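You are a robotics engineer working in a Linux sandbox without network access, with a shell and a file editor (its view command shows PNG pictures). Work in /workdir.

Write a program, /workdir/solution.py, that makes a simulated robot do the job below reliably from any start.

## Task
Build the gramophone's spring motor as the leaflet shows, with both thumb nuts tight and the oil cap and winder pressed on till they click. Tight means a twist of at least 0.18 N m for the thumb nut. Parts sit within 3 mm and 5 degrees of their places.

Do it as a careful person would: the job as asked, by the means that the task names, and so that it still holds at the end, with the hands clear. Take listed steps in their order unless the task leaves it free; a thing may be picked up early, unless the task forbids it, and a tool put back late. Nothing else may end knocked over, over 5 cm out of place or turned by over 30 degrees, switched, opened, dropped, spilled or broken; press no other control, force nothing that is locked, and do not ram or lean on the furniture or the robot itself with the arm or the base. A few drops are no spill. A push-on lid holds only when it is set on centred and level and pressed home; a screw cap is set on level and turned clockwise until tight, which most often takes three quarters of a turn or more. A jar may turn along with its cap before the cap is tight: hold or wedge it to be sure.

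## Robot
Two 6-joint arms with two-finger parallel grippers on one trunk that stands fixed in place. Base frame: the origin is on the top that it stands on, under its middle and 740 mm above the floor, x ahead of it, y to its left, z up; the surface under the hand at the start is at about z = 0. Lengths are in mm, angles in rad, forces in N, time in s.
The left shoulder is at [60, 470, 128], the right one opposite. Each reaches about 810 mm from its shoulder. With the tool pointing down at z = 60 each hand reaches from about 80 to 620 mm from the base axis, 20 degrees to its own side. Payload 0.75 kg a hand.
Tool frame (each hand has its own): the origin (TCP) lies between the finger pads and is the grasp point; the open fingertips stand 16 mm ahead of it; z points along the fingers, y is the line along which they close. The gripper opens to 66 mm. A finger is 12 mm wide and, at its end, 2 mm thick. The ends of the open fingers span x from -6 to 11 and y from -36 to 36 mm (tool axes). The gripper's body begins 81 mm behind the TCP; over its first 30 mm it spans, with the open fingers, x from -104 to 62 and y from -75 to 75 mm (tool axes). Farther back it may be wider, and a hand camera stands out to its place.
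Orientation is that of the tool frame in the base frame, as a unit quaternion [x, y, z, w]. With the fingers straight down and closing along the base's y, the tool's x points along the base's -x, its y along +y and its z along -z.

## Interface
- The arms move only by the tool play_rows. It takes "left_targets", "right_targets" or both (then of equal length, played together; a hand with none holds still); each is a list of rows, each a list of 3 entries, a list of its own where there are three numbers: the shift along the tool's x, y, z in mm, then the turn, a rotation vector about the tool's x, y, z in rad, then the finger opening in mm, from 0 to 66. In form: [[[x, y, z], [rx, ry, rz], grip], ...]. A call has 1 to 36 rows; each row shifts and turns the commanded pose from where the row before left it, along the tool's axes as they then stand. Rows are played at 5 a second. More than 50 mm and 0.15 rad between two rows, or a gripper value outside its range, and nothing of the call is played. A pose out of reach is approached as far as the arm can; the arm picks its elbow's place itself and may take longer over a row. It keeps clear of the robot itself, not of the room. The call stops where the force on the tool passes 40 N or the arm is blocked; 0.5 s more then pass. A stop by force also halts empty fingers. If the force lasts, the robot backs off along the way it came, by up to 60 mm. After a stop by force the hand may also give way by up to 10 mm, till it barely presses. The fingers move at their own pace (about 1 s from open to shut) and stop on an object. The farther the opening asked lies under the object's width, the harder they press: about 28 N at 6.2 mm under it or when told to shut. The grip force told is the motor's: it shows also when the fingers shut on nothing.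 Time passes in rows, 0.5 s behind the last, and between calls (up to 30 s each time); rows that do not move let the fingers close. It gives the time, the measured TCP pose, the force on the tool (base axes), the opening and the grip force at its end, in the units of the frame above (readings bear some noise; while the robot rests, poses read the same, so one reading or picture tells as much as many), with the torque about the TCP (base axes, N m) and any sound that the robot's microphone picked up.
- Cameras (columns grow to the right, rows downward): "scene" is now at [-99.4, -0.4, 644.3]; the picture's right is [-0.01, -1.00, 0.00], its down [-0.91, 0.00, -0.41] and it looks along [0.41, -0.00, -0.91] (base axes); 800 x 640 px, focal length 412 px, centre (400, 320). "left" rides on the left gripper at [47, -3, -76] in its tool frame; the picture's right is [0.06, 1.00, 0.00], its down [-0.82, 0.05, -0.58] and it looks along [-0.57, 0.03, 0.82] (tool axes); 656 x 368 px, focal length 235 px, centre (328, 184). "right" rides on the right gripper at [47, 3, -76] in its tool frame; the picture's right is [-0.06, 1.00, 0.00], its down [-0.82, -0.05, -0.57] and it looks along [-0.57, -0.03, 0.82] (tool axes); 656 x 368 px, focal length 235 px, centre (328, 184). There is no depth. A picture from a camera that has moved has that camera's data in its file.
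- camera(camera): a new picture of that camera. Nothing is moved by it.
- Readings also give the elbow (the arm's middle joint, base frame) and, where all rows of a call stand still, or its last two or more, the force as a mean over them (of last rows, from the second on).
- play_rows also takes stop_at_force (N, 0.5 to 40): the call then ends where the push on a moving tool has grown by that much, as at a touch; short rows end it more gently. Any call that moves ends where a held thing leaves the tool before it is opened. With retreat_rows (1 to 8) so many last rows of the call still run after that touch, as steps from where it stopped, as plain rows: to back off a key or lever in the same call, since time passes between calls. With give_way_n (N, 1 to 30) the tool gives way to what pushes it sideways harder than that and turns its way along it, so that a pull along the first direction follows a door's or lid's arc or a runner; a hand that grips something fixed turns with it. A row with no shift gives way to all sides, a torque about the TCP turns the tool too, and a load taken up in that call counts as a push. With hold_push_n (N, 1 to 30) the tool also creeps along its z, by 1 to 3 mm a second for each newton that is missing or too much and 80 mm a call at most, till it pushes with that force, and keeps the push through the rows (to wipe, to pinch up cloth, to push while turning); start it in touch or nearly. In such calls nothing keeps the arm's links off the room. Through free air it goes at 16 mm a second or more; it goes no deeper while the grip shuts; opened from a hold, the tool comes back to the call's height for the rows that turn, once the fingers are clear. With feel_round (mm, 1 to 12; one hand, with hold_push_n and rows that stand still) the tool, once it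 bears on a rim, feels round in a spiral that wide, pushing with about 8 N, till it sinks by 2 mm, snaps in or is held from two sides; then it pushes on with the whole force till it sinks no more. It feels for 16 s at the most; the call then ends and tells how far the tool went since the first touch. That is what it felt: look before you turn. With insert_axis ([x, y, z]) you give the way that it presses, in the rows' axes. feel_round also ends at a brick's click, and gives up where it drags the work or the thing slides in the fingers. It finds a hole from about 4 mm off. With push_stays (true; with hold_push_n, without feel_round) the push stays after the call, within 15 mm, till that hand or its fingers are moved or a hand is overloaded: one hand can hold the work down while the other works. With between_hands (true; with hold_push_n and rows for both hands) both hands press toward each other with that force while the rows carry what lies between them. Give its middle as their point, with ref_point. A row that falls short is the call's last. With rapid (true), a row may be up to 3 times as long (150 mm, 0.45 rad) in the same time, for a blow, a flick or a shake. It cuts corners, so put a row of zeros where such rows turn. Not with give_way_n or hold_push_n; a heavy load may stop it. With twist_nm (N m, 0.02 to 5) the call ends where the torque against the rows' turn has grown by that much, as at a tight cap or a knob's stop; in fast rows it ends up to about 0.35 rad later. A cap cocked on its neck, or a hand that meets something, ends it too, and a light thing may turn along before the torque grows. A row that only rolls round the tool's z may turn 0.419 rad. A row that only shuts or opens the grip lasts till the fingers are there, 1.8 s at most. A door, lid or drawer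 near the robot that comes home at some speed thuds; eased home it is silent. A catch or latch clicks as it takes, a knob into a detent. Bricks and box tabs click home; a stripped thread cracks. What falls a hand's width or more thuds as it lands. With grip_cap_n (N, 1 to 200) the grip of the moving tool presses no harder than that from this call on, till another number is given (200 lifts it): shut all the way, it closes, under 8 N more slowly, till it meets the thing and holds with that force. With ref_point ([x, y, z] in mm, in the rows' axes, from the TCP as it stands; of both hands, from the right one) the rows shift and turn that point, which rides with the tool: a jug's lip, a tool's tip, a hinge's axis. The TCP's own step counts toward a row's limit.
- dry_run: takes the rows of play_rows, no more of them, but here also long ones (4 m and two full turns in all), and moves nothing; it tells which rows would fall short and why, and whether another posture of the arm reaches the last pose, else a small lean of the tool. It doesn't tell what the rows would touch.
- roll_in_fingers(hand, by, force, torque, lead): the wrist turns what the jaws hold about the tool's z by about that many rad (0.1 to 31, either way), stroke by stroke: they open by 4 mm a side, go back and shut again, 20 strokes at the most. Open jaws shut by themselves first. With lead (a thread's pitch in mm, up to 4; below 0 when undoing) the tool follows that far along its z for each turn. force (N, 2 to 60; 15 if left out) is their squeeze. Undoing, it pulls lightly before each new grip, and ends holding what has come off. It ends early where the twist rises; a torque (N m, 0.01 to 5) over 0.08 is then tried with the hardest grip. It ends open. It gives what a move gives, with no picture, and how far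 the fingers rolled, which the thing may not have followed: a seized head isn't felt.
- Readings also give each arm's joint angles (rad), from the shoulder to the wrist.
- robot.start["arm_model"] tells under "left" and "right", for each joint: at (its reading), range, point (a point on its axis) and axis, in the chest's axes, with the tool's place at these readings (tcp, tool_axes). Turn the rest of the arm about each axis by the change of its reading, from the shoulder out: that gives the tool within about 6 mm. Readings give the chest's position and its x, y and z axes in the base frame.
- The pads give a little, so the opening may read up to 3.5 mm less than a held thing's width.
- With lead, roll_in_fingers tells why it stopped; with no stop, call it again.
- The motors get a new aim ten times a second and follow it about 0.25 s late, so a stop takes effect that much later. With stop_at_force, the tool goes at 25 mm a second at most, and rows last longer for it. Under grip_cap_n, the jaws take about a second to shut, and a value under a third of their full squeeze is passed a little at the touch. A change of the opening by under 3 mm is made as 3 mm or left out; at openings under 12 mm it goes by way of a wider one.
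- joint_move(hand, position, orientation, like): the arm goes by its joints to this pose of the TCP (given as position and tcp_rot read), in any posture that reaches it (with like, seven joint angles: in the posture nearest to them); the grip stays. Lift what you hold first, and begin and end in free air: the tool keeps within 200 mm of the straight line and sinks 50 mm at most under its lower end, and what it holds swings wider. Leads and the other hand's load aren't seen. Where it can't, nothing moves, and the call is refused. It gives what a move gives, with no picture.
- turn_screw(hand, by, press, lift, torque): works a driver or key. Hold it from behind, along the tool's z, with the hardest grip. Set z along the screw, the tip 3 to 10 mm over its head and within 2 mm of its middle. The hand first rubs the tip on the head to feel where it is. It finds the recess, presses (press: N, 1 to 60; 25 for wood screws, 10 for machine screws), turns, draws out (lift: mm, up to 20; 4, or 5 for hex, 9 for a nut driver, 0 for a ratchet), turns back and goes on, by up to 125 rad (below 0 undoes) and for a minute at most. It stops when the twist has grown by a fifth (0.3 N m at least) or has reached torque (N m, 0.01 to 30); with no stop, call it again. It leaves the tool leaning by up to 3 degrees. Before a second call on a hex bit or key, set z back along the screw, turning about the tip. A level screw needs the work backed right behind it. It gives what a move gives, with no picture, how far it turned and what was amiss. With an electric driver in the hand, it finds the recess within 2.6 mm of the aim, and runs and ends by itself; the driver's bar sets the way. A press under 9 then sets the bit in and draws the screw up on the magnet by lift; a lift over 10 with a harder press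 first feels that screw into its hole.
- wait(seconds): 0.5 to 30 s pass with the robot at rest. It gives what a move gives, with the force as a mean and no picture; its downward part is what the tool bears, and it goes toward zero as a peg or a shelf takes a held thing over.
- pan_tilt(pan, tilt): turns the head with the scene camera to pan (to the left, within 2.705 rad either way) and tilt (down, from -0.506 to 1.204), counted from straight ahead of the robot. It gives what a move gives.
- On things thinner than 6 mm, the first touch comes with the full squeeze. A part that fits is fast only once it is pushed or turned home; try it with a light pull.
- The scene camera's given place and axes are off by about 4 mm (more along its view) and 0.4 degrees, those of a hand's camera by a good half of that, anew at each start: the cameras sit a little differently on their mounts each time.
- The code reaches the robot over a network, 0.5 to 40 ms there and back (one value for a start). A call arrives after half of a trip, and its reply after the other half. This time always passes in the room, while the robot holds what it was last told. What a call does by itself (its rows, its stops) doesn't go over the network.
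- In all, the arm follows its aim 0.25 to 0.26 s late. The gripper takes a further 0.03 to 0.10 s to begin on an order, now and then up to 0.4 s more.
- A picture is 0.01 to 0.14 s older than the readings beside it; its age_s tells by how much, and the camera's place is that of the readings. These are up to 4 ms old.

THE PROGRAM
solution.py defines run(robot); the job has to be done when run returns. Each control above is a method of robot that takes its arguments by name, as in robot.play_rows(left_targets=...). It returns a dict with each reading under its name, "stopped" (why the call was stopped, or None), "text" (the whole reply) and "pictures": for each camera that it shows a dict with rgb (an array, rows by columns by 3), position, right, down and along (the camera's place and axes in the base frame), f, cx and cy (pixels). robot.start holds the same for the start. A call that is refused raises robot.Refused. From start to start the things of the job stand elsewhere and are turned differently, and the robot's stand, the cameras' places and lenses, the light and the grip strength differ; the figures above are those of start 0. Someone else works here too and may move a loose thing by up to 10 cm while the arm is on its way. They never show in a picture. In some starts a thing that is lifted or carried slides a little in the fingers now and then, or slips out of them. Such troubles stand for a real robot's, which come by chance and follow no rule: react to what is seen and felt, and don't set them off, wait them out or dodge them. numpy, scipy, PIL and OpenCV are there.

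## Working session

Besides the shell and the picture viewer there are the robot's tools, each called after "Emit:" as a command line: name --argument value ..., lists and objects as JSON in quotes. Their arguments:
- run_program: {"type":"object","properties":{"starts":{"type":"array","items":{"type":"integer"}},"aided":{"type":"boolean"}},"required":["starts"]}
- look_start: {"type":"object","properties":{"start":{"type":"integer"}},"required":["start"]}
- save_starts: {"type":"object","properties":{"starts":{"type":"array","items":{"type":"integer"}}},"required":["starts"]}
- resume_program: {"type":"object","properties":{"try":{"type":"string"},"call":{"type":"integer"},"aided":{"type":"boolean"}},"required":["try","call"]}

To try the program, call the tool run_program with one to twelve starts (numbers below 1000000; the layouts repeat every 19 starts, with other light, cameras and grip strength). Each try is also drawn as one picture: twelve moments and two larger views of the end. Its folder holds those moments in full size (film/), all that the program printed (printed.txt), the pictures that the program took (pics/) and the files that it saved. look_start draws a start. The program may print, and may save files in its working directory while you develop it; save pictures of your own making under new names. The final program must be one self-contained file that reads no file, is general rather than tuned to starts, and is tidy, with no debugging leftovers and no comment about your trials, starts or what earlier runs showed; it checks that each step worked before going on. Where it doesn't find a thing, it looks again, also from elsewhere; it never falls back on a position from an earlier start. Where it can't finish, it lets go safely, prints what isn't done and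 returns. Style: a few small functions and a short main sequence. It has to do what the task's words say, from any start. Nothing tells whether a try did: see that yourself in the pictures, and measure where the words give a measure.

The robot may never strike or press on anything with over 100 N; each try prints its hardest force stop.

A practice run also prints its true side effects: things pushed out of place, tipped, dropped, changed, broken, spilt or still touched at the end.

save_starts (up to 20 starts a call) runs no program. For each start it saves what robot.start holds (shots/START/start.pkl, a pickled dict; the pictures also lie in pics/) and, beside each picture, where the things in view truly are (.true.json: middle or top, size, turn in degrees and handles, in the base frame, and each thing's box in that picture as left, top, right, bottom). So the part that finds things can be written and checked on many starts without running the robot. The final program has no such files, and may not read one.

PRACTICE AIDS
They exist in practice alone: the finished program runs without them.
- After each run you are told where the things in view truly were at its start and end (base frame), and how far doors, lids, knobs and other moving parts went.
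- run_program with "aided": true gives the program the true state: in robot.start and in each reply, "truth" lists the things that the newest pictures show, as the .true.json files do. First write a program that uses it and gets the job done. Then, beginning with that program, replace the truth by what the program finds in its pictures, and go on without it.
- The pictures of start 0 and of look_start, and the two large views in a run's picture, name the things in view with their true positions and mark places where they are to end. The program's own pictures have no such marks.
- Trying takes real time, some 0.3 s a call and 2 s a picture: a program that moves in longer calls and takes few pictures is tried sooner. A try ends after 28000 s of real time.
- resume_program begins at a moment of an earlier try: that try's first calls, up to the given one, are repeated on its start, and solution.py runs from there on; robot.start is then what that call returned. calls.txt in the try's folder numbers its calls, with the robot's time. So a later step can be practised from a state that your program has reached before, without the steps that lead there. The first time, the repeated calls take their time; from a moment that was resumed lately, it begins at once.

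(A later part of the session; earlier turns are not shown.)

View /workdir/w/m.png

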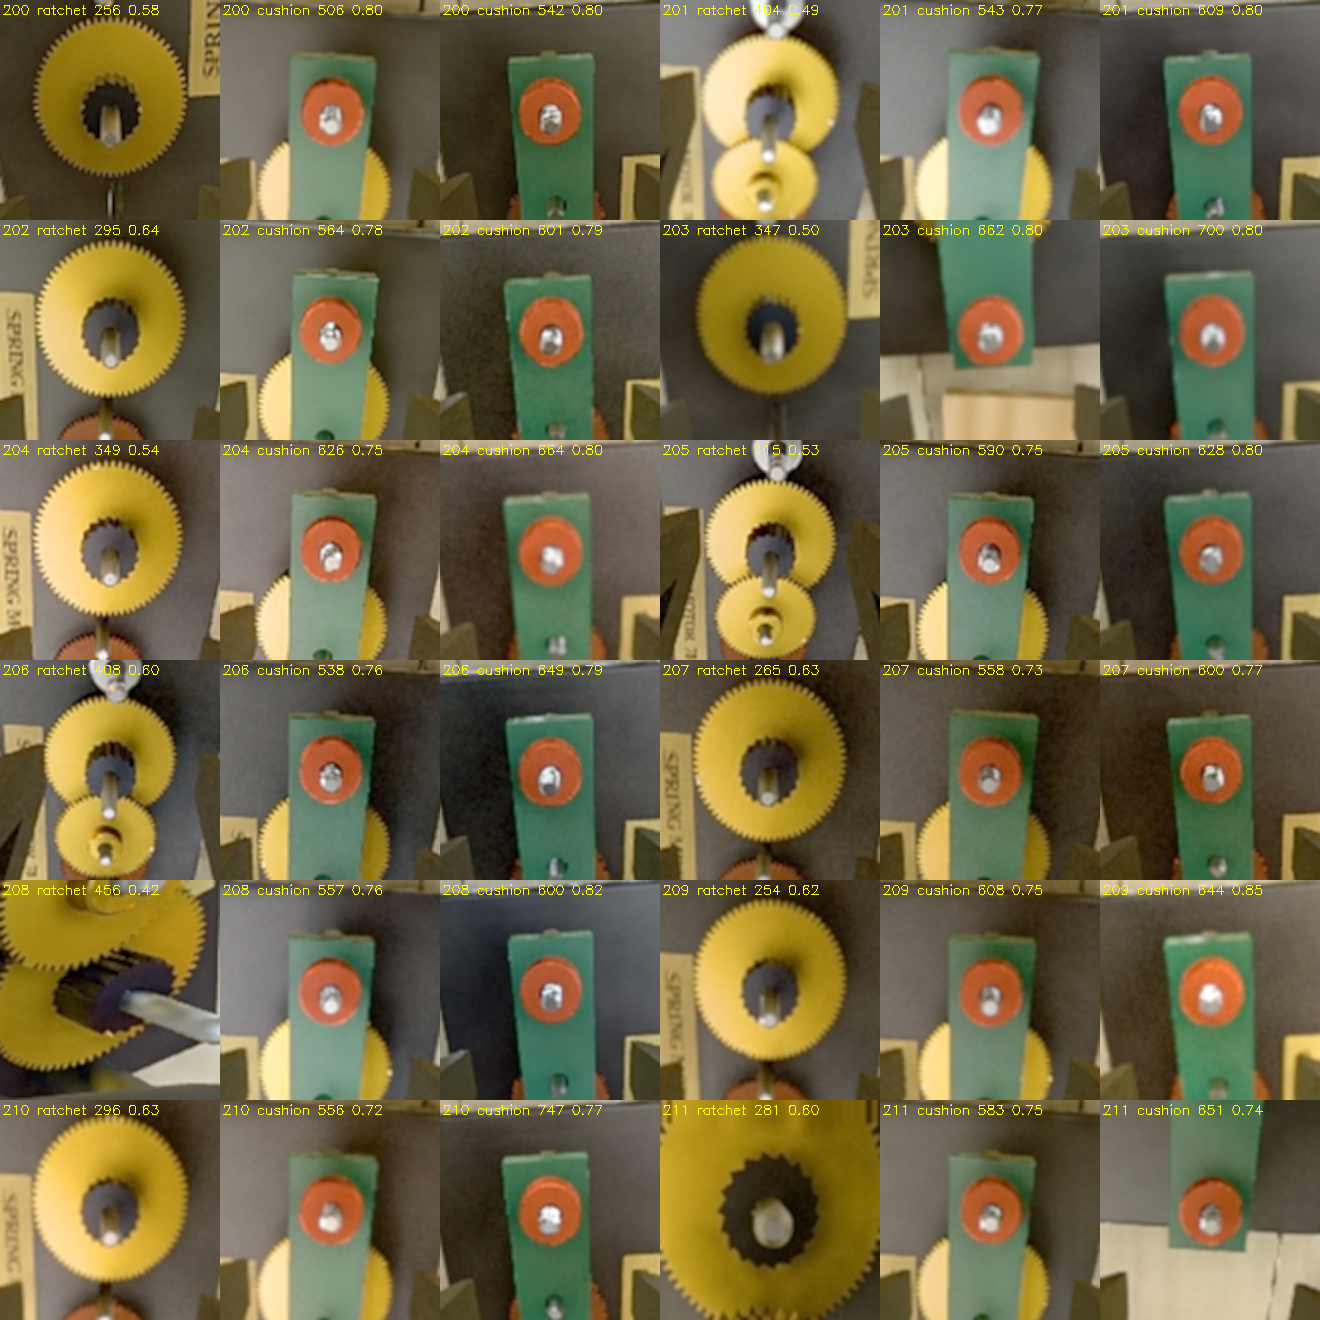

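```bash
cd /workdir; for s in 202 204 210; do echo $s $(ls runs/065_start$s/pics/*.png | sed 's/.*\///;s/.png//' | awk -F_ '$1>200 && $1<352' | tr '\n' ' '); done; sed -n 1,30p solution.py
```

```text
202 207_left 210_left 219_left 225_scene 231_left 233_left 235_left 244_left 247_left 255_left 261_scene 267_left 269_left 275_left 284_left 288_left 295_left 301_scene 306_left 309_left 311_left 319_left 323_left 331_left 336_scene 341_left 343_left 346_left
204 201_left 209_left 228_left 234_left 239_scene 245_left 247_left 255_left 273_scene 279_left 281_left 295_scene 301_left 314_scene 320_left 322_left 329_left 337_left 342_left 349_left
210 202_left 216_left 224_left 230_scene 236_left 238_left 244_left 261_scene 267_left 269_left 276_left 285_left 289_left 296_left 301_scene 307_left 309_left 313_left 321_left 329_left 336_left 341_scene 347_left 349_left 351_left
"""Builds the gramophone's spring motor.

Both arms and all three cameras are first calibrated on the motor bed. Then each part is found by matching its shape
to the pictures, taken (a lying one is stood up by passing it from hand to hand), threaded onto its post, checked there
by the hand's camera and, where the leaflet asks for it, screwed tight or pressed home.
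"""
from collections import namedtuple

import cv2
import numpy as np
from scipy.optimize import linear_sum_assignment
from scipy.spatial.transform import Rotation

inv = np.linalg.inv
norm = np.linalg.norm
X, Y, Z = np.eye(3)


class Setback(Exception):
    """A step didn't go as planned."""


# ---------------------------------------------------------------- geometry

def pose(position=(0, 0, 0), turn=(0, 0, 0)):
    """A 4x4 pose from a position and a rotation vector."""
    T = np.eye(4)
    T[:3, :3] = cv2.Rodrigues(np.array(turn, float))[0]
    T[:3, 3] = position
    return T
```

```bash
cd /workdir && python3 - <<'EOF'
import cv2,glob,numpy as np
out=[]
for s,ids in ((202,(275,284,288)),(204,(329,337,342)),(210,(276,285,289))):
    row=[]
    for i in ids:
        f=glob.glob(f'runs/065_start{s}/pics/{i:03d}_*.png')[0]
        t=cv2.resize(cv2.imread(f)[100:190,283:373],None,fx=4,fy=4,interpolation=cv2.INTER_CUBIC);t=np.uint8(255*(t/255.)**0.5)
        cv2.putText(t,f'{s} {i}',(4,16),0,.6,(0,0,255),2);row.append(t)
    out.append(np.vstack(row[::2]))
cv2.imwrite('w/m.png',np.hstack(out))
EOF
```

```text
(no output)
```

View /workdir/w/m.png

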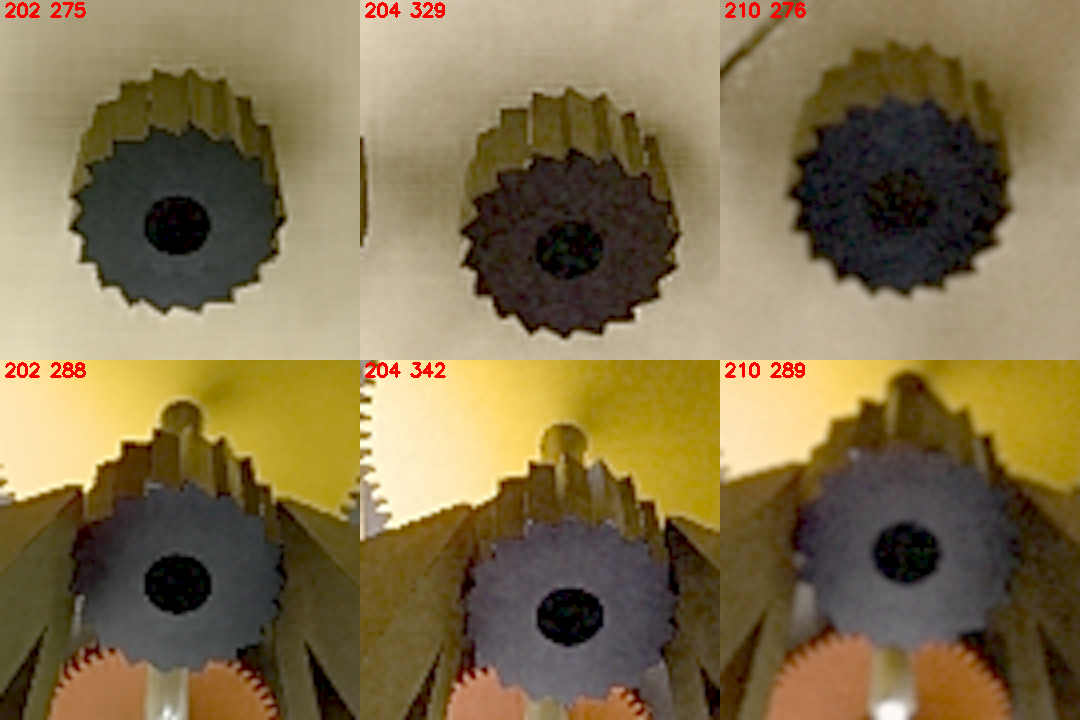

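```bash
cd /workdir && cmp solution.py final_v7.py
```

```text
(no output)
```

Emit:
run_program --starts '[212,213,214,215,216,217,218,219,220,221,222,223]' --aided false

```text
start 212: the program ran to its end; ended at 1215 s after 905 calls; force stops 0; side effects: none; picture: runs/066_start212/film.png
truly, at the start (base frame, mm): fibre wheel middle [58.0, 160.0, 19.0], turned -75.0 degrees; spring barrel middle [194.0, 241.0, 13.0], turned -173.0 degrees; brass wheel middle [351.0, 278.0, 20.0], turned 28.0 degrees; ratchet middle [85.0, 89.0, 8.0], turned -50.0 degrees; governor middle [313.0, 138.0, 9.0], turned 162.0 degrees; motor bridge middle [336.0, -248.0, 27.0], turned -92.0 degrees; pillar middle [91.0, 28.0, 21.0], turned 110.0 degrees; rubber cushion middle [232.0, -237.0, 5.0], turned 50.0 degrees; pillar middle [48.0, -255.0, 21.0], turned -111.0 degrees; rubber cushion middle [161.0, -354.0, 5.0], turned 92.0 degrees; turntable hub middle [147.0, 350.0, 9.0], turned 74.0 degrees; thumb nut middle [315.0, -1.0, 7.0], turned 102.0 degrees; thumb nut middle [187.0, -303.0, 7.0], turned -76.0 degrees; oil cap middle [293.0, 56.0, 9.0], turned 125.0 degrees; winder middle [168.0, -183.0, 9.0], turned 171.0 degrees; motor bed middle [200.0, 0.0, 48.0], turned -90.0 degrees
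truly, at the end (base frame, mm): fibre wheel middle [200.0, -23.0, 37.0], turned -75.0 degrees; spring barrel middle [200.0, 45.0, 31.0], turned 141.0 degrees; brass wheel middle [200.0, 9.0, 38.0], turned -32.0 degrees; governor middle [202.0, -52.0, 38.0], turned -66.0 degrees; motor bridge middle [200.0, 0.0, 64.0], turned -90.0 degrees; pillar middle [201.0, 90.0, 39.0], turned 157.0 degrees; pillar middle [200.0, -90.0, 39.0], turned -112.0 degrees; rubber cushion middle [200.0, -90.0, 73.0], turned 139.0 degrees; turntable hub middle [200.0, -23.0, 77.0], turned 45.0 degrees; thumb nut middle [200.0, 90.0, 84.0], turned 54.0 degrees; thumb nut middle [200.0, -90.0, 84.0], turned -53.0 degrees; oil cap middle [200.0, -53.0, 78.0], turned 65.0 degrees; winder middle [200.0, 45.0, 89.0], turned 91.0 degrees; wheel board middle [280.0, 245.0, 13.0], turned -90.0 degrees; bridge rest middle [336.0, -248.0, 11.0], turned -92.0 degrees; mug middle [570.0, -530.0, 48.0], turned -78.0 degrees
The spring motor is built.

start 213: the program ran to its end; ended at 1144 s after 871 calls; force stops 0; side effects: none; picture: runs/066_start213/film.png
truly, at the start (base frame, mm): fibre wheel middle [57.0, 289.0, 19.0], turned 77.0 degrees; spring barrel middle [150.0, 250.0, 13.0], turned -134.0 degrees; brass wheel middle [290.0, 173.0, 32.0], turned 109.0 degrees; ratchet middle [100.0, -31.0, 8.0], turned 42.0 degrees; governor middle [51.0, 219.0, 20.0], turned -154.0 degrees; motor bridge middle [195.0, -251.0, 27.0], turned -99.0 degrees; pillar middle [398.0, -46.0, 21.0], turned -158.0 degrees; rubber cushion middle [390.0, 60.0, 5.0], turned 130.0 degrees; pillar middle [99.0, -172.0, 21.0], turned 179.0 degrees; rubber cushion middle [18.0, -191.0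, 5.0], turned 11.0 degrees; turntable hub middle [328.0, -53.0, 9.0], turned -63.0 degrees; thumb nut middle [104.0, -234.0, 7.0], turned -142.0 degrees; thumb nut middle [80.0, -114.0, 7.0], turned -27.0 degrees; oil cap middle [341.0, 36.0, 9.0], turned -46.0 degrees; winder middle [34.0, -281.0, 9.0], turned -142.0 degrees; leaflet middle [533.0, 39.0, 133.0], turned -91.0 degrees
truly, at the end (base frame, mm): fibre wheel middle [200.0, -22.0, 37.0], turned 76.0 degrees; spring barrel middle [200.0, 46.0, 31.0], turned -148.0 degrees; brass wheel middle [200.0, 11.0, 38.0], turned 65.0 degrees; governor middle [201.0, -54.0, 38.0], turned -156.0 degrees; motor bridge middle [200.0, 1.0, 64.0], turned -90.0 degrees; pillar middle [200.0, -88.0, 39.0], turned 159.0 degrees; pillar middle [200.0, 91.0, 39.0], turned 160.0 degrees; rubber cushion middle [200.0, -89.0, 73.0], turned -21.0 degrees; turntable hub middle [200.0, -21.0, 77.0], turned -32.0 degrees; thumb nut middle [200.0, -88.0, 84.0], turned -151.0 degrees; thumb nut middle [199.0, 91.0, 84.0], turned -149.0 degrees; oil cap middle [200.0, -51.0, 78.0], turned -75.0 degrees; winder middle [199.0, 47.0, 89.0], turned 90.0 degrees; wheel board middle [283.0, 239.0, 13.0], turned -73.0 degrees; bridge rest middle [195.0, -251.0, 11.0], turned -99.0 degrees; mug middle [570.0, -530.0, 48.0], turned -78.0 degrees
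The spring motor is built.

start 214: the program ran to its end; ended at 1399 s after 1088 calls; force stops 0; side effects: none; picture: runs/066_start214/film.png
truly, at the start (base frame, mm): fibre wheel middle [49.0, 169.0, 19.0], turned -95.0 degrees; spring barrel middle [228.0, 375.0, 13.0], turned 84.0 degrees; brass wheel middle [359.0, 199.0, 20.0], turned 120.0 degrees; ratchet middle [335.0, -6.0, 8.0], turned -86.0 degrees; governor middle [121.0, 345.0, 20.0], turned -11.0 degrees; motor bridge middle [336.0, -275.0, 27.0], turned -76.0 degrees; pillar middle [380.0, 52.0, 21.0], turned 71.0 degrees; rubber cushion middle [313.0, -124.0, 5.0], turned 21.0 degrees; pillar middle [205.0, -280.0, 21.0], turned -46.0 degrees; rubber cushion middle [224.0, -358.0, 5.0], turned -171.0 degrees; turntable hub middle [180.0, 172.0, 9.0], turned -15.0 degrees; thumb nut middle [297.0, -79.0, 7.0], turned -11.0 degrees; thumb nut middle [3.0, -147.0, 7.0], turned 9.0 degrees; oil cap middle [274.0, 143.0, 9.0], turned -16.0 degrees; winder middle [81.0, -285.0, 9.0], turned 20.0 degrees; leaflet middle [523.0, 44.0, 133.0], turned -94.0 degrees
truly, at the end (base frame, mm): fibre wheel middle [200.0, -23.0, 37.0], turned -95.0 degrees; spring barrel middle [200.0, 45.0, 31.0], turned 16.0 degrees; brass wheel middle [200.0, 9.0, 38.0], turned -45.0 degrees; governor middle [197.0, -51.0, 38.0], turned 67.0 degrees; motor bridge middle [200.0, -1.0, 64.0], turned -90.0 degrees; pillar middle [200.0, 90.0, 39.0], turned 68.0 degrees; pillar middle [200.0, -90.0, 39.0], turned -2.0 degrees; rubber cushion middle [200.0, -90.0, 73.0], turned -113.0 degrees; turntable hub middle [200.0, -23.0, 77.0], turned -60.0 degrees; thumb nut middle [200.0, 90.0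, 84.0], turned -35.0 degrees; thumb nut middle [200.0, -90.0, 84.0], turned -62.0 degrees; oil cap middle [200.0, -53.0, 78.0], turned -17.0 degrees; winder middle [200.0, 45.0, 89.0], turned 90.0 degrees; bridge rest middle [336.0, -275.0, 11.0], turned -76.0 degrees; wheel board middle [280.0, 245.0, 13.0], turned -90.0 degrees; mug middle [570.0, -530.0, 48.0], turned -78.0 degrees
Setback with the brass wheel: stopped in row 3 (left hand): the held thing left the tool; the commanded pose is now the measured one
Setback with the brass wheel: stopped in row 1 (left hand): the held thing left the tool; the commanded pose is now the measured one
Setback with the brass wheel: the brass wheel isn't where it was seen
The spring motor is built.

start 215: the program ran to its end; ended at 1385 s after 995 calls; force stops 0; side effects: none; picture: runs/066_start215/film.png
truly, at the start (base frame, mm): fibre wheel middle [55.0, 123.0, 19.0], turned -164.0 degrees; spring barrel middle [79.0, 316.0, 13.0], turned 143.0 degrees; brass wheel middle [359.0, 337.0, 20.0], turned -47.0 degrees; ratchet middle [53.0, -71.0, 8.0], turned -15.0 degrees; governor middle [42.0, 216.0, 20.0], turned 125.0 degrees; motor bridge middle [282.0, -232.0, 27.0], turned -90.0 degrees; pillar middle [315.0, 29.0, 21.0], turned 84.0 degrees; rubber cushion middle [95.0, -344.0, 5.0], turned 56.0 degrees; pillar middle [107.0, -252.0, 21.0], turned 109.0 degrees; rubber cushion middle [392.0, 140.0, 5.0], turned 66.0 degrees; turntable hub middle [162.0, 339.0, 9.0], turned 34.0 degrees; thumb nut middle [408.0, -224.0, 7.0], turned -110.0 degrees; thumb nut middle [197.0, -240.0, 7.0], turned 56.0 degrees; oil cap middle [125.0, -173.0, 9.0], turned 25.0 degrees; winder middle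 [297.0, 138.0, 9.0], turned -70.0 degrees; leaflet middle [533.0, 74.0, 133.0], turned -92.0 degrees
truly, at the end (base frame, mm): fibre wheel middle [200.0, 27.0, 37.0], turned -179.0 degrees; spring barrel middle [200.0, 95.0, 31.0], turned 139.0 degrees; brass wheel middle [200.0, 59.0, 38.0], turned -106.0 degrees; governor middle [198.0, -5.0, 38.0], turned 134.0 degrees; motor bridge middle [201.0, 50.0, 64.0], turned -90.0 degrees; pillar middle [200.0, 140.0, 39.0], turned 67.0 degrees; rubber cushion middle [200.0, -40.0, 73.0], turned -66.0 degrees; pillar middle [200.0, -40.0, 39.0], turned 121.0 degrees; turntable hub middle [200.0, 27.0, 77.0], turned -13.0 degrees; thumb nut middle [200.0, 140.0, 84.0], turned -127.0 degrees; thumb nut middle [200.0, -40.0, 84.0], turned 64.0 degrees; oil cap middle [200.0, -3.0, 78.0], turned 39.0 degrees; winder middle [200.0, 95.0, 89.0], turned 90.0 degrees; wheel board middle [296.0, 313.0, 13.0], turned -79.0 degrees; bridge rest middle [282.0, -232.0, 11.0], turned -90.0 degrees; mug middle [570.0, -480.0, 48.0], turned -78.0 degrees
Setback with the rubber cushion: the rubber cushion was pushed aside by its post
Setback with the rubber cushion: it isn't on its post
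The spring motor is built.

start 216: the program ran to its end; ended at 1335 s after 1034 calls; force stops 0; side effects: none; picture: runs/066_start216/film.png
truly, at the start (base frame, mm): fibre wheel middle [60.0, 118.0, 19.0], turned 108.0 degrees; spring barrel middle [370.0, 277.0, 13.0], turned -176.0 degrees; brass wheel middle [331.0, 175.0, 20.0], turned -7.0 degrees; ratchet middle [66.0, 314.0, 8.0], turned -157.0 degrees; governor middle [205.0, 340.0, 20.0], turned -174.0 degrees; motor bridge middle [223.0, -320.0, 27.0], turned -109.0 degrees; pillar middle [364.0, 72.0, 21.0], turned 18.0 degrees; rubber cushion middle [78.0, -344.0, 5.0], turned -135.0 degrees; pillar middle [301.0, -73.0, 21.0], turned -52.0 degrees; rubber cushion middle [462.0, -280.0, 5.0], turned 29.0 degrees; turntable hub middle [98.0, 31.0, 9.0], turned -166.0 degrees; thumb nut middle [-7.0, -263.0, 7.0], turned -160.0 degrees; thumb nut middle [78.0, -24.0, 7.0], turned -172.0 degrees; oil cap middle [167.0, 239.0, 9.0], turned -164.0 degrees; winder middle [351.0, -177.0, 9.0], turned -10.0 degrees; leaflet middle [532.0, 50.0, 133.0], turned -91.0 degrees
truly, at the end (base frame, mm): fibre wheel middle [200.0, -22.0, 37.0], turned 93.0 degrees; spring barrel middle [200.0, 46.0, 31.0], turned 137.0 degrees; brass wheel middle [200.0, 10.0, 38.0], turned -52.0 degrees; governor middle [198.0, -53.0, 38.0], turned 131.0 degrees; motor bridge middle [200.0, 1.0, 64.0], turned -90.0 degrees; pillar middle [200.0, 91.0, 39.0], turned -21.0 degrees; rubber cushion middle [201.0, -89.0, 73.0], turned 157.0 degrees; pillar middle [200.0, -89.0, 39.0], turned -22.0 degrees; turntable hub middle [201.0, -22.0, 77.0], turned -121.0 degrees; thumb nut middle [200.0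, -89.0, 84.0], turned 161.0 degrees; thumb nut middle [200.0, 91.0, 84.0], turned -168.0 degrees; oil cap middle [200.0, -52.0, 78.0], turned 165.0 degrees; winder middle [200.0, 46.0, 89.0], turned 90.0 degrees; bridge rest middle [223.0, -320.0, 11.0], turned -109.0 degrees; wheel board middle [276.0, 263.0, 13.0], turned -88.0 degrees; mug middle [570.0, -530.0, 48.0], turned -78.0 degrees
The spring motor is built.

start 217: the program ran to its end; ended at 1489 s after 1064 calls; force stops 0; side effects: none; picture: runs/066_start217/film.png
truly, at the start (base frame, mm): fibre wheel middle [329.0, 70.0, 19.0], turned -62.0 degrees; spring barrel middle [177.0, 212.0, 13.0], turned 92.0 degrees; brass wheel middle [45.0, 204.0, 20.0], turned 115.0 degrees; ratchet middle [67.0, 182.0, 8.0], turned 171.0 degrees; governor middle [345.0, 279.0, 20.0], turned -115.0 degrees; motor bridge middle [269.0, -284.0, 27.0], turned -89.0 degrees; pillar middle [318.0, -60.0, 21.0], turned -74.0 degrees; rubber cushion middle [105.0, -197.0, 5.0], turned 116.0 degrees; pillar middle [359.0, -313.0, 21.0], turned 66.0 degrees; rubber cushion middle [55.0, 69.0, 5.0], turned -37.0 degrees; turntable hub middle [130.0, 345.0, 9.0], turned -131.0 degrees; thumb nut middle [170.0, -159.0, 7.0], turned 128.0 degrees; thumb nut middle [320.0, -122.0, 7.0], turned 64.0 degrees; oil cap middle [203.0, -239.0, 9.0], turned -3.0 degrees; winder middle [80.0, -58.0, 9.0], turned -92.0 degrees; wheel board middle [280.0, 245.0, 13.0], turned -90.0 degrees
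truly, at the end (base frame, mm): fibre wheel middle [200.0, -23.0, 37.0], turned -95.0 degrees; spring barrel middle [200.0, 45.0, 31.0], turned 63.0 degrees; brass wheel middle [200.0, 9.0, 38.0], turned -73.0 degrees; motor bridge middle [199.0, -1.0, 64.0], turned -90.0 degrees; pillar middle [200.0, 90.0, 39.0], turned -79.0 degrees; rubber cushion middle [200.0, -90.0, 73.0], turned 113.0 degrees; pillar middle [200.0, -90.0, 39.0], turned 125.0 degrees; turntable hub middle [200.0, -23.0, 77.0], turned -161.0 degrees; thumb nut middle [200.0, -90.0, 84.0], turned 117.0 degrees; thumb nut middle [200.0, 90.0, 84.0], turned 10.0 degrees; oil cap middle [200.0, -53.0, 78.0], turned 72.0 degrees; winder middle [200.0, 45.0, 89.0], turned -90.0 degrees; bridge rest middle [269.0, -284.0, 11.0], turned -89.0 degrees; wheel board middle [280.0, 245.0, 13.0], turned -90.0 degrees; mug middle [570.0, -530.0, 48.0], turned -78.0 degrees
Setback with the pillar: stopped in row 1 (left hand): the held thing left the tool; the commanded pose is now the measured one
Setback with the winder: stopped in row 4 (left hand): the held thing left the tool; the commanded pose is now the measured one
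The spring motor is built.

start 218: the program ran to its end; ended at 1665 s after 1158 calls; force stops 0; side effects: none; picture: runs/066_start218/film.png
truly, at the start (base frame, mm): fibre wheel middle [62.0, 177.0, 19.0], turned -162.0 degrees; spring barrel middle [175.0, 268.0, 13.0], turned 63.0 degrees; brass wheel middle [329.0, 272.0, 20.0], turned -61.0 degrees; ratchet middle [343.0, 289.0, 8.0], turned 9.0 degrees; governor middle [90.0, -8.0, 20.0], turned -7.0 degrees; motor bridge middle [334.0, -284.0, 27.0], turned -93.0 degrees; pillar middle [309.0, -142.0, 21.0], turned -81.0 degrees; rubber cushion middle [17.0, -197.0, 5.0], turned 123.0 degrees; pillar middle [259.0, -156.0, 21.0], turned -141.0 degrees; rubber cushion middle [59.0, -299.0, 5.0], turned 82.0 degrees; turntable hub middle [41.0, -78.0, 9.0], turned -93.0 degrees; thumb nut middle [292.0, 58.0, 7.0], turned 78.0 degrees; thumb nut middle [98.0, -181.0, 7.0], turned 109.0 degrees; oil cap middle [166.0, -392.0, 9.0], turned -10.0 degrees; winder middle [149.0, -316.0, 9.0], turned -57.0 degrees; leaflet middle [506.0, 81.0, 133.0], turned -97.0 degrees
truly, at the end (base frame, mm): fibre wheel middle [200.0, -23.0, 37.0], turned -162.0 degrees; spring barrel middle [200.0, 45.0, 31.0], turned 34.0 degrees; brass wheel middle [200.0, 9.0, 38.0], turned -70.0 degrees; governor middle [201.0, -51.0, 38.0], turned -22.0 degrees; motor bridge middle [200.0, 0.0, 64.0], turned -90.0 degrees; pillar middle [200.0, 90.0, 39.0], turned -94.0 degrees; rubber cushion middle [200.0, 90.0, 73.0], turned 68.0 degrees; pillar middle [200.0, -90.0, 39.0], turned -113.0 degrees; turntable hub middle [200.0, -23.0, 77.0], turned -123.0 degrees; thumb nut middle [200.0, 90.0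, 84.0], turned -20.0 degrees; thumb nut middle [200.0, -90.0, 84.0], turned 114.0 degrees; oil cap middle [200.0, -53.0, 78.0], turned -79.0 degrees; winder middle [200.0, 45.0, 89.0], turned 90.0 degrees; bridge rest middle [334.0, -284.0, 11.0], turned -93.0 degrees; wheel board middle [276.0, 212.0, 13.0], turned -89.0 degrees; mug middle [570.0, -530.0, 48.0], turned -78.0 degrees
The spring motor is built.

start 219: the program ran to its end; ended at 1105 s after 868 calls; force stops 0; side effects: none; picture: runs/066_start219/film.png
truly, at the start (base frame, mm): fibre wheel middle [182.0, 199.0, 19.0], turned 37.0 degrees; spring barrel middle [373.0, 363.0, 13.0], turned -1.0 degrees; brass wheel middle [330.0, 127.0, 20.0], turned -18.0 degrees; ratchet middle [111.0, -78.0, 8.0], turned -34.0 degrees; governor middle [206.0, 268.0, 20.0], turned -176.0 degrees; motor bridge middle [256.0, -269.0, 27.0], turned -94.0 degrees; pillar middle [373.0, -18.0, 21.0], turned -102.0 degrees; rubber cushion middle [324.0, -223.0, 5.0], turned 152.0 degrees; pillar middle [117.0, -274.0, 21.0], turned -149.0 degrees; rubber cushion middle [287.0, -13.0, 5.0], turned 38.0 degrees; turntable hub middle [63.0, 203.0, 9.0], turned -42.0 degrees; thumb nut middle [92.0, -331.0, 7.0], turned 70.0 degrees; thumb nut middle [332.0, 60.0, 7.0], turned 31.0 degrees; oil cap middle [176.0, 357.0, 9.0], turned -87.0 degrees; winder middle [368.0, -94.0, 9.0], turned 80.0 degrees; leaflet middle [519.0, -52.0, 133.0], turned -85.0 degrees
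truly, at the end (base frame, mm): fibre wheel middle [200.0, -23.0, 37.0], turned 8.0 degrees; spring barrel middle [200.0, 45.0, 31.0], turned -75.0 degrees; brass wheel middle [200.0, 9.0, 38.0], turned -64.0 degrees; governor middle [199.0, -55.0, 38.0], turned 156.0 degrees; motor bridge middle [200.0, -1.0, 64.0], turned -90.0 degrees; pillar middle [200.0, 90.0, 39.0], turned -166.0 degrees; rubber cushion middle [200.0, -90.0, 73.0], turned -127.0 degrees; pillar middle [200.0, -90.0, 39.0], turned -131.0 degrees; turntable hub middle [200.0, -23.0, 77.0], turned -42.0 degrees; thumb nut middle [200.0, -90.0, 84.0], turned -7.0 degrees; thumb nut middle [200.0, 90.0, 84.0], turned -22.0 degrees; oil cap middle [200.0, -53.0, 78.0], turned -132.0 degrees; winder middle [200.0, 45.0, 89.0], turned 90.0 degrees; bridge rest middle [256.0, -269.0, 11.0], turned -94.0 degrees; wheel board middle [280.0, 245.0, 13.0], turned -90.0 degrees; mug middle [570.0, -530.0, 48.0], turned -78.0 degrees
The spring motor is built.

start 220: the program ran to its end; ended at 1172 s after 930 calls; force stops 0; side effects: none; picture: runs/066_start220/film.png
truly, at the start (base frame, mm): fibre wheel middle [40.0, 166.0, 19.0], turned 3.0 degrees; spring barrel middle [119.0, 320.0, 13.0], turned 143.0 degrees; brass wheel middle [225.0, 283.0, 20.0], turned 123.0 degrees; ratchet middle [176.0, 173.0, 8.0], turned -135.0 degrees; governor middle [342.0, 298.0, 20.0], turned -20.0 degrees; motor bridge middle [278.0, -251.0, 27.0], turned -70.0 degrees; pillar middle [414.0, -314.0, 21.0], turned 15.0 degrees; rubber cushion middle [290.0, -56.0, 5.0], turned 52.0 degrees; pillar middle [78.0, -209.0, 21.0], turned 6.0 degrees; rubber cushion middle [78.0, -346.0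, 5.0], turned 73.0 degrees; turntable hub middle [110.0, 184.0, 9.0], turned -144.0 degrees; thumb nut middle [174.0, -281.0, 7.0], turned 110.0 degrees; thumb nut middle [-5.0, -167.0, 7.0], turned -175.0 degrees; oil cap middle [105.0, 74.0, 9.0], turned 159.0 degrees; winder middle [170.0, -377.0, 9.0], turned 125.0 degrees; bridge rest middle [278.0, -251.0, 11.0], turned -70.0 degrees
truly, at the end (base frame, mm): fibre wheel middle [200.0, -23.0, 37.0], turned 5.0 degrees; spring barrel middle [200.0, 45.0, 31.0], turned 128.0 degrees; brass wheel middle [200.0, 9.0, 38.0], turned 76.0 degrees; governor middle [203.0, -52.0, 38.0], turned -66.0 degrees; motor bridge middle [200.0, 0.0, 64.0], turned -90.0 degrees; pillar middle [200.0, -90.0, 39.0], turned 65.0 degrees; pillar middle [200.0, 90.0, 39.0], turned -55.0 degrees; rubber cushion middle [200.0, -90.0, 73.0], turned 3.0 degrees; turntable hub middle [200.0, -23.0, 77.0], turned -160.0 degrees; thumb nut middle [200.0, -90.0, 84.0], turned 112.0 degrees; thumb nut middle [200.0, 90.0, 84.0], turned 94.0 degrees; oil cap middle [200.0, -53.0, 78.0], turned -143.0 degrees; winder middle [200.0, 45.0, 89.0], turned 90.0 degrees; bridge rest middle [278.0, -251.0, 11.0], turned -70.0 degrees; wheel board middle [280.0, 245.0, 13.0], turned -90.0 degrees; mug middle [570.0, -530.0, 48.0], turned -78.0 degrees
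The spring motor is built.

start 221: the program ran to its end; ended at 1114 s after 873 calls; force stops 0; side effects: none; picture: runs/066_start221/film.png
truly, at the start (base frame, mm): fibre wheel middle [484.0, 301.0, 19.0], turned 157.0 degrees; spring barrel middle [93.0, 254.0, 13.0], turned -56.0 degrees; brass wheel middle [9.0, 250.0, 20.0], turned -20.0 degrees; ratchet middle [155.0, 329.0, 8.0], turned -138.0 degrees; governor middle [198.0, 428.0, 20.0], turned 38.0 degrees; motor bridge middle [287.0, -231.0, 27.0], turned -92.0 degrees; pillar middle [153.0, -301.0, 21.0], turned 100.0 degrees; rubber cushion middle [422.0, -291.0, 5.0], turned 156.0 degrees; pillar middle [81.0, -5.0, 21.0], turned -23.0 degrees; rubber cushion middle [390.0, 48.0, 5.0], turned 51.0 degrees; turntable hub middle [127.0, -161.0, 9.0], turned -4.0 degrees; thumb nut middle [313.0, 155.0, 7.0], turned 7.0 degrees; thumb nut middle [296.0, -63.0, 7.0], turned 76.0 degrees; oil cap middle [182.0, -140.0, 9.0], turned -54.0 degrees; winder middle [54.0, -247.0, 9.0], turned 123.0 degrees; leaflet middle [534.0, -1.0, 133.0], turned -95.0 degrees
truly, at the end (base frame, mm): fibre wheel middle [200.0, 27.0, 37.0], turned 7.0 degrees; spring barrel middle [200.0, 95.0, 31.0], turned -72.0 degrees; brass wheel middle [200.0, 59.0, 38.0], turned -6.0 degrees; governor middle [201.0, -1.0, 38.0], turned -30.0 degrees; motor bridge middle [199.0, 50.0, 64.0], turned -90.0 degrees; pillar middle [200.0, -40.0, 39.0], turned 130.0 degrees; rubber cushion middle [200.0, -40.0, 73.0], turned -11.0 degrees; pillar middle [200.0, 140.0, 39.0], turned -38.0 degrees; turntable hub middle [200.0, 27.0, 77.0], turned 12.0 degrees; thumb nut middle [200.0, 140.0, 84.0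], turned -62.0 degrees; thumb nut middle [200.0, -40.0, 84.0], turned 112.0 degrees; oil cap middle [200.0, -3.0, 78.0], turned -37.0 degrees; winder middle [200.0, 95.0, 89.0], turned 90.0 degrees; wheel board middle [280.0, 295.0, 13.0], turned -90.0 degrees; bridge rest middle [287.0, -231.0, 11.0], turned -92.0 degrees; mug middle [570.0, -480.0, 48.0], turned -78.0 degrees
The spring motor is built.

start 222: the program ran to its end; ended at 1933 s after 1117 calls; force stops 0; side effects: none; picture: runs/066_start222/film.png
truly, at the start (base frame, mm): fibre wheel middle [200.0, 299.0, 19.0], turned 86.0 degrees; spring barrel middle [321.0, -26.0, 13.0], turned -143.0 degrees; brass wheel middle [290.0, -170.0, 15.0], turned -134.0 degrees; ratchet middle [66.0, 64.0, 8.0], turned -62.0 degrees; governor middle [201.0, 155.0, 32.0], turned 12.0 degrees; motor bridge middle [281.0, -365.0, 27.0], turned -79.0 degrees; pillar middle [42.0, -221.0, 21.0], turned 98.0 degrees; rubber cushion middle [301.0, -97.0, 5.0], turned -108.0 degrees; pillar middle [376.0, -286.0, 21.0], turned 108.0 degrees; rubber cushion middle [84.0, -284.0, 5.0], turned 42.0 degrees; turntable hub middle [111.0, -205.0, 9.0], turned -77.0 degrees; thumb nut middle [177.0, -252.0, 7.0], turned -41.0 degrees; thumb nut middle [323.0, -179.0, 7.0], turned -177.0 degrees; oil cap middle [96.0, -42.0, 9.0], turned 175.0 degrees; winder middle [44.0, -86.0, 9.0], turned 96.0 degrees; motor bed middle [200.0, -100.0, 48.0], turned -90.0 degrees
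truly, at the end (base frame, mm): fibre wheel middle [200.0, -123.0, 37.0], turned 120.0 degrees; spring barrel middle [200.0, -55.0, 31.0], turned -113.0 degrees; brass wheel middle [276.0, -72.0, 15.0], turned -29.0 degrees; ratchet middle [200.0, -55.0, 51.0], turned -15.0 degrees; governor middle [201.0, 155.0, 32.0], turned 12.0 degrees; motor bridge middle [281.0, -365.0, 27.0], turned -79.0 degrees; pillar middle [42.0, -221.0, 21.0], turned 98.0 degrees; rubber cushion middle [104.0, 42.0, 5.0], turned 80.0 degrees; pillar middle [376.0, -286.0, 21.0], turned 108.0 degrees; rubber cushion middle [84.0, -284.0, 5.0], turned 42.0 degrees; turntable hub middle [111.0, -205.0, 9.0], turned -77.0 degrees; thumb nut middle [177.0, -252.0, 7.0], turned -41.0 degrees; thumb nut middle [344.0, -107.0, 7.0], turned 126.0 degrees; oil cap middle [96.0, -42.0, 9.0], turned 175.0 degrees; winder middle [44.0, -86.0, 9.0], turned 96.0 degrees; bridge rest middle [281.0, -365.0, 11.0], turned -79.0 degrees
Setback with the ratchet: stopped in row 1 (right hand): the held thing left the tool; the commanded pose is now the measured one
Setback with the brass wheel: stopped in row 12 (left hand): the held thing left the tool; the commanded pose is now the measured one
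Stopped: brass wheel on post 3: stopped in row 12 (left hand): the held thing left the tool; the commanded pose is now the measured one
Not done: brass wheel on post 3, governor on post 5, pillar on post 1, pillar on post 6, motor bridge on post 4, rubber cushion on post 1, rubber cushion on post 6, thumb nut on post 1, thumb nut on post 6, winder on post 2, turntable hub on post 4, oil cap on post 5

start 223: the program ran to its end; ended at 1136 s after 885 calls; force stops 0; side effects: none; picture: runs/066_start223/film.png
truly, at the start (base frame, mm): fibre wheel middle [9.0, 198.0, 19.0], turned -161.0 degrees; spring barrel middle [61.0, 276.0, 13.0], turned -99.0 degrees; brass wheel middle [115.0, 198.0, 20.0], turned -53.0 degrees; ratchet middle [75.0, 130.0, 8.0], turned -21.0 degrees; governor middle [334.0, 334.0, 20.0], turned 83.0 degrees; motor bridge middle [325.0, -280.0, 27.0], turned -93.0 degrees; pillar middle [245.0, -310.0, 21.0], turned 168.0 degrees; rubber cushion middle [362.0, 12.0, 5.0], turned 89.0 degrees; pillar middle [130.0, -334.0, 21.0], turned 19.0 degrees; rubber cushion middle [64.0, -161.0, 5.0], turned 112.0 degrees; turntable hub middle [142.0, -287.0, 9.0], turned 118.0 degrees; thumb nut middle [196.0, -397.0, 7.0], turned 21.0 degrees; thumb nut middle [244.0, -152.0, 7.0], turned -61.0 degrees; oil cap middle [125.0, -192.0, 9.0], turned -135.0 degrees; winder middle [334.0, -51.0, 9.0], turned -48.0 degrees; leaflet middle [525.0, 40.0, 133.0], turned -95.0 degrees
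truly, at the end (base frame, mm): fibre wheel middle [202.0, -24.0, 37.0], turned -146.0 degrees; spring barrel middle [202.0, 44.0, 31.0], turned -100.0 degrees; brass wheel middle [202.0, 8.0, 38.0], turned -69.0 degrees; governor middle [200.0, -52.0, 38.0], turned 23.0 degrees; motor bridge middle [202.0, -1.0, 64.0], turned -91.0 degrees; pillar middle [204.0, 89.0, 39.0], turned 157.0 degrees; pillar middle [200.0, -91.0, 39.0], turned 57.0 degrees; rubber cushion middle [200.0, -91.0, 73.0], turned 111.0 degrees; turntable hub middle [202.0, -24.0, 77.0], turned 146.0 degrees; thumb nut middle [200.0, -91.0, 84.0], turned 57.0 degrees; thumb nut middle [204.0, 89.0, 84.0], turned -140.0 degrees; oil cap middle [201.0, -54.0, 78.0], turned 15.0 degrees; winder middle [203.0, 44.0, 89.0], turned 89.0 degrees; bridge rest middle [325.0, -280.0, 11.0], turned -93.0 degrees; wheel board middle [280.0, 245.0, 13.0], turned -90.0 degrees; mug middle [570.0, -530.0, 48.0], turned -78.0 degrees
Setback with the oil cap: the oil cap isn't where it was seen
The spring motor is built.
```

```bash
cd /workdir; ls runs/066_start222/pics/*.png | sed 's/.*\///;s/.png//' | awk -F_ '$1>250' | sort -n | sed 's/_left/L/;s/_right/R/;s/_scene/S/' | tr '\n' ' '; cat h5.py
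```

```text
252L 254L 259L 278S 284R 286R 298R 316S 322R 324R 330R 338R 341R 349R 354S 360R 367R 369R 372R 387L 389L 392L 416S 422R 436S 442R 444R 450R 477S 482R 484R 491R 517S 522R 524R 533R 559S 564R 566R 571R 598S 603R 605R 614R 641S 646R 648R 653R 680S 685R 687R 692R 719S 724R 726R 732R 759S 764R 766R 771R 798S 803R 805R 821R 848S 853R 855R 861R 887S 892R 894R 901R 927S 932R 934R 941R 967S 972R 974R 980R 1006S 1011R 1013R 1021R 1047S 1052R 1054R 1064R 1090S 1095R 1097R 1103R 1129S 1134R 1136R 1142R import sys,glob,cv2,numpy as np
run=sys.argv[1];cols=int(sys.argv[2]);out=[]
for i in sys.argv[3:]:
    f=glob.glob(f'runs/{run}/pics/{int(i):03d}_*.png')[0];im=cv2.imread(f)
    t=cv2.resize(im[200:480,200:600],(400,280),interpolation=cv2.INTER_CUBIC) if 'scene' in f else im[0:280,128:528].copy();t=np.uint8(255*(t/255.)**0.7)
    cv2.putText(t,i,(4,16),0,.6,(0,255,255),2);out.append(t)
while len(out)%cols: out.append(out[0]*0)
cv2.imwrite('w/m.png',np.vstack([np.hstack(out[i:i+cols]) for i in range(0,len(out),cols)]))
```

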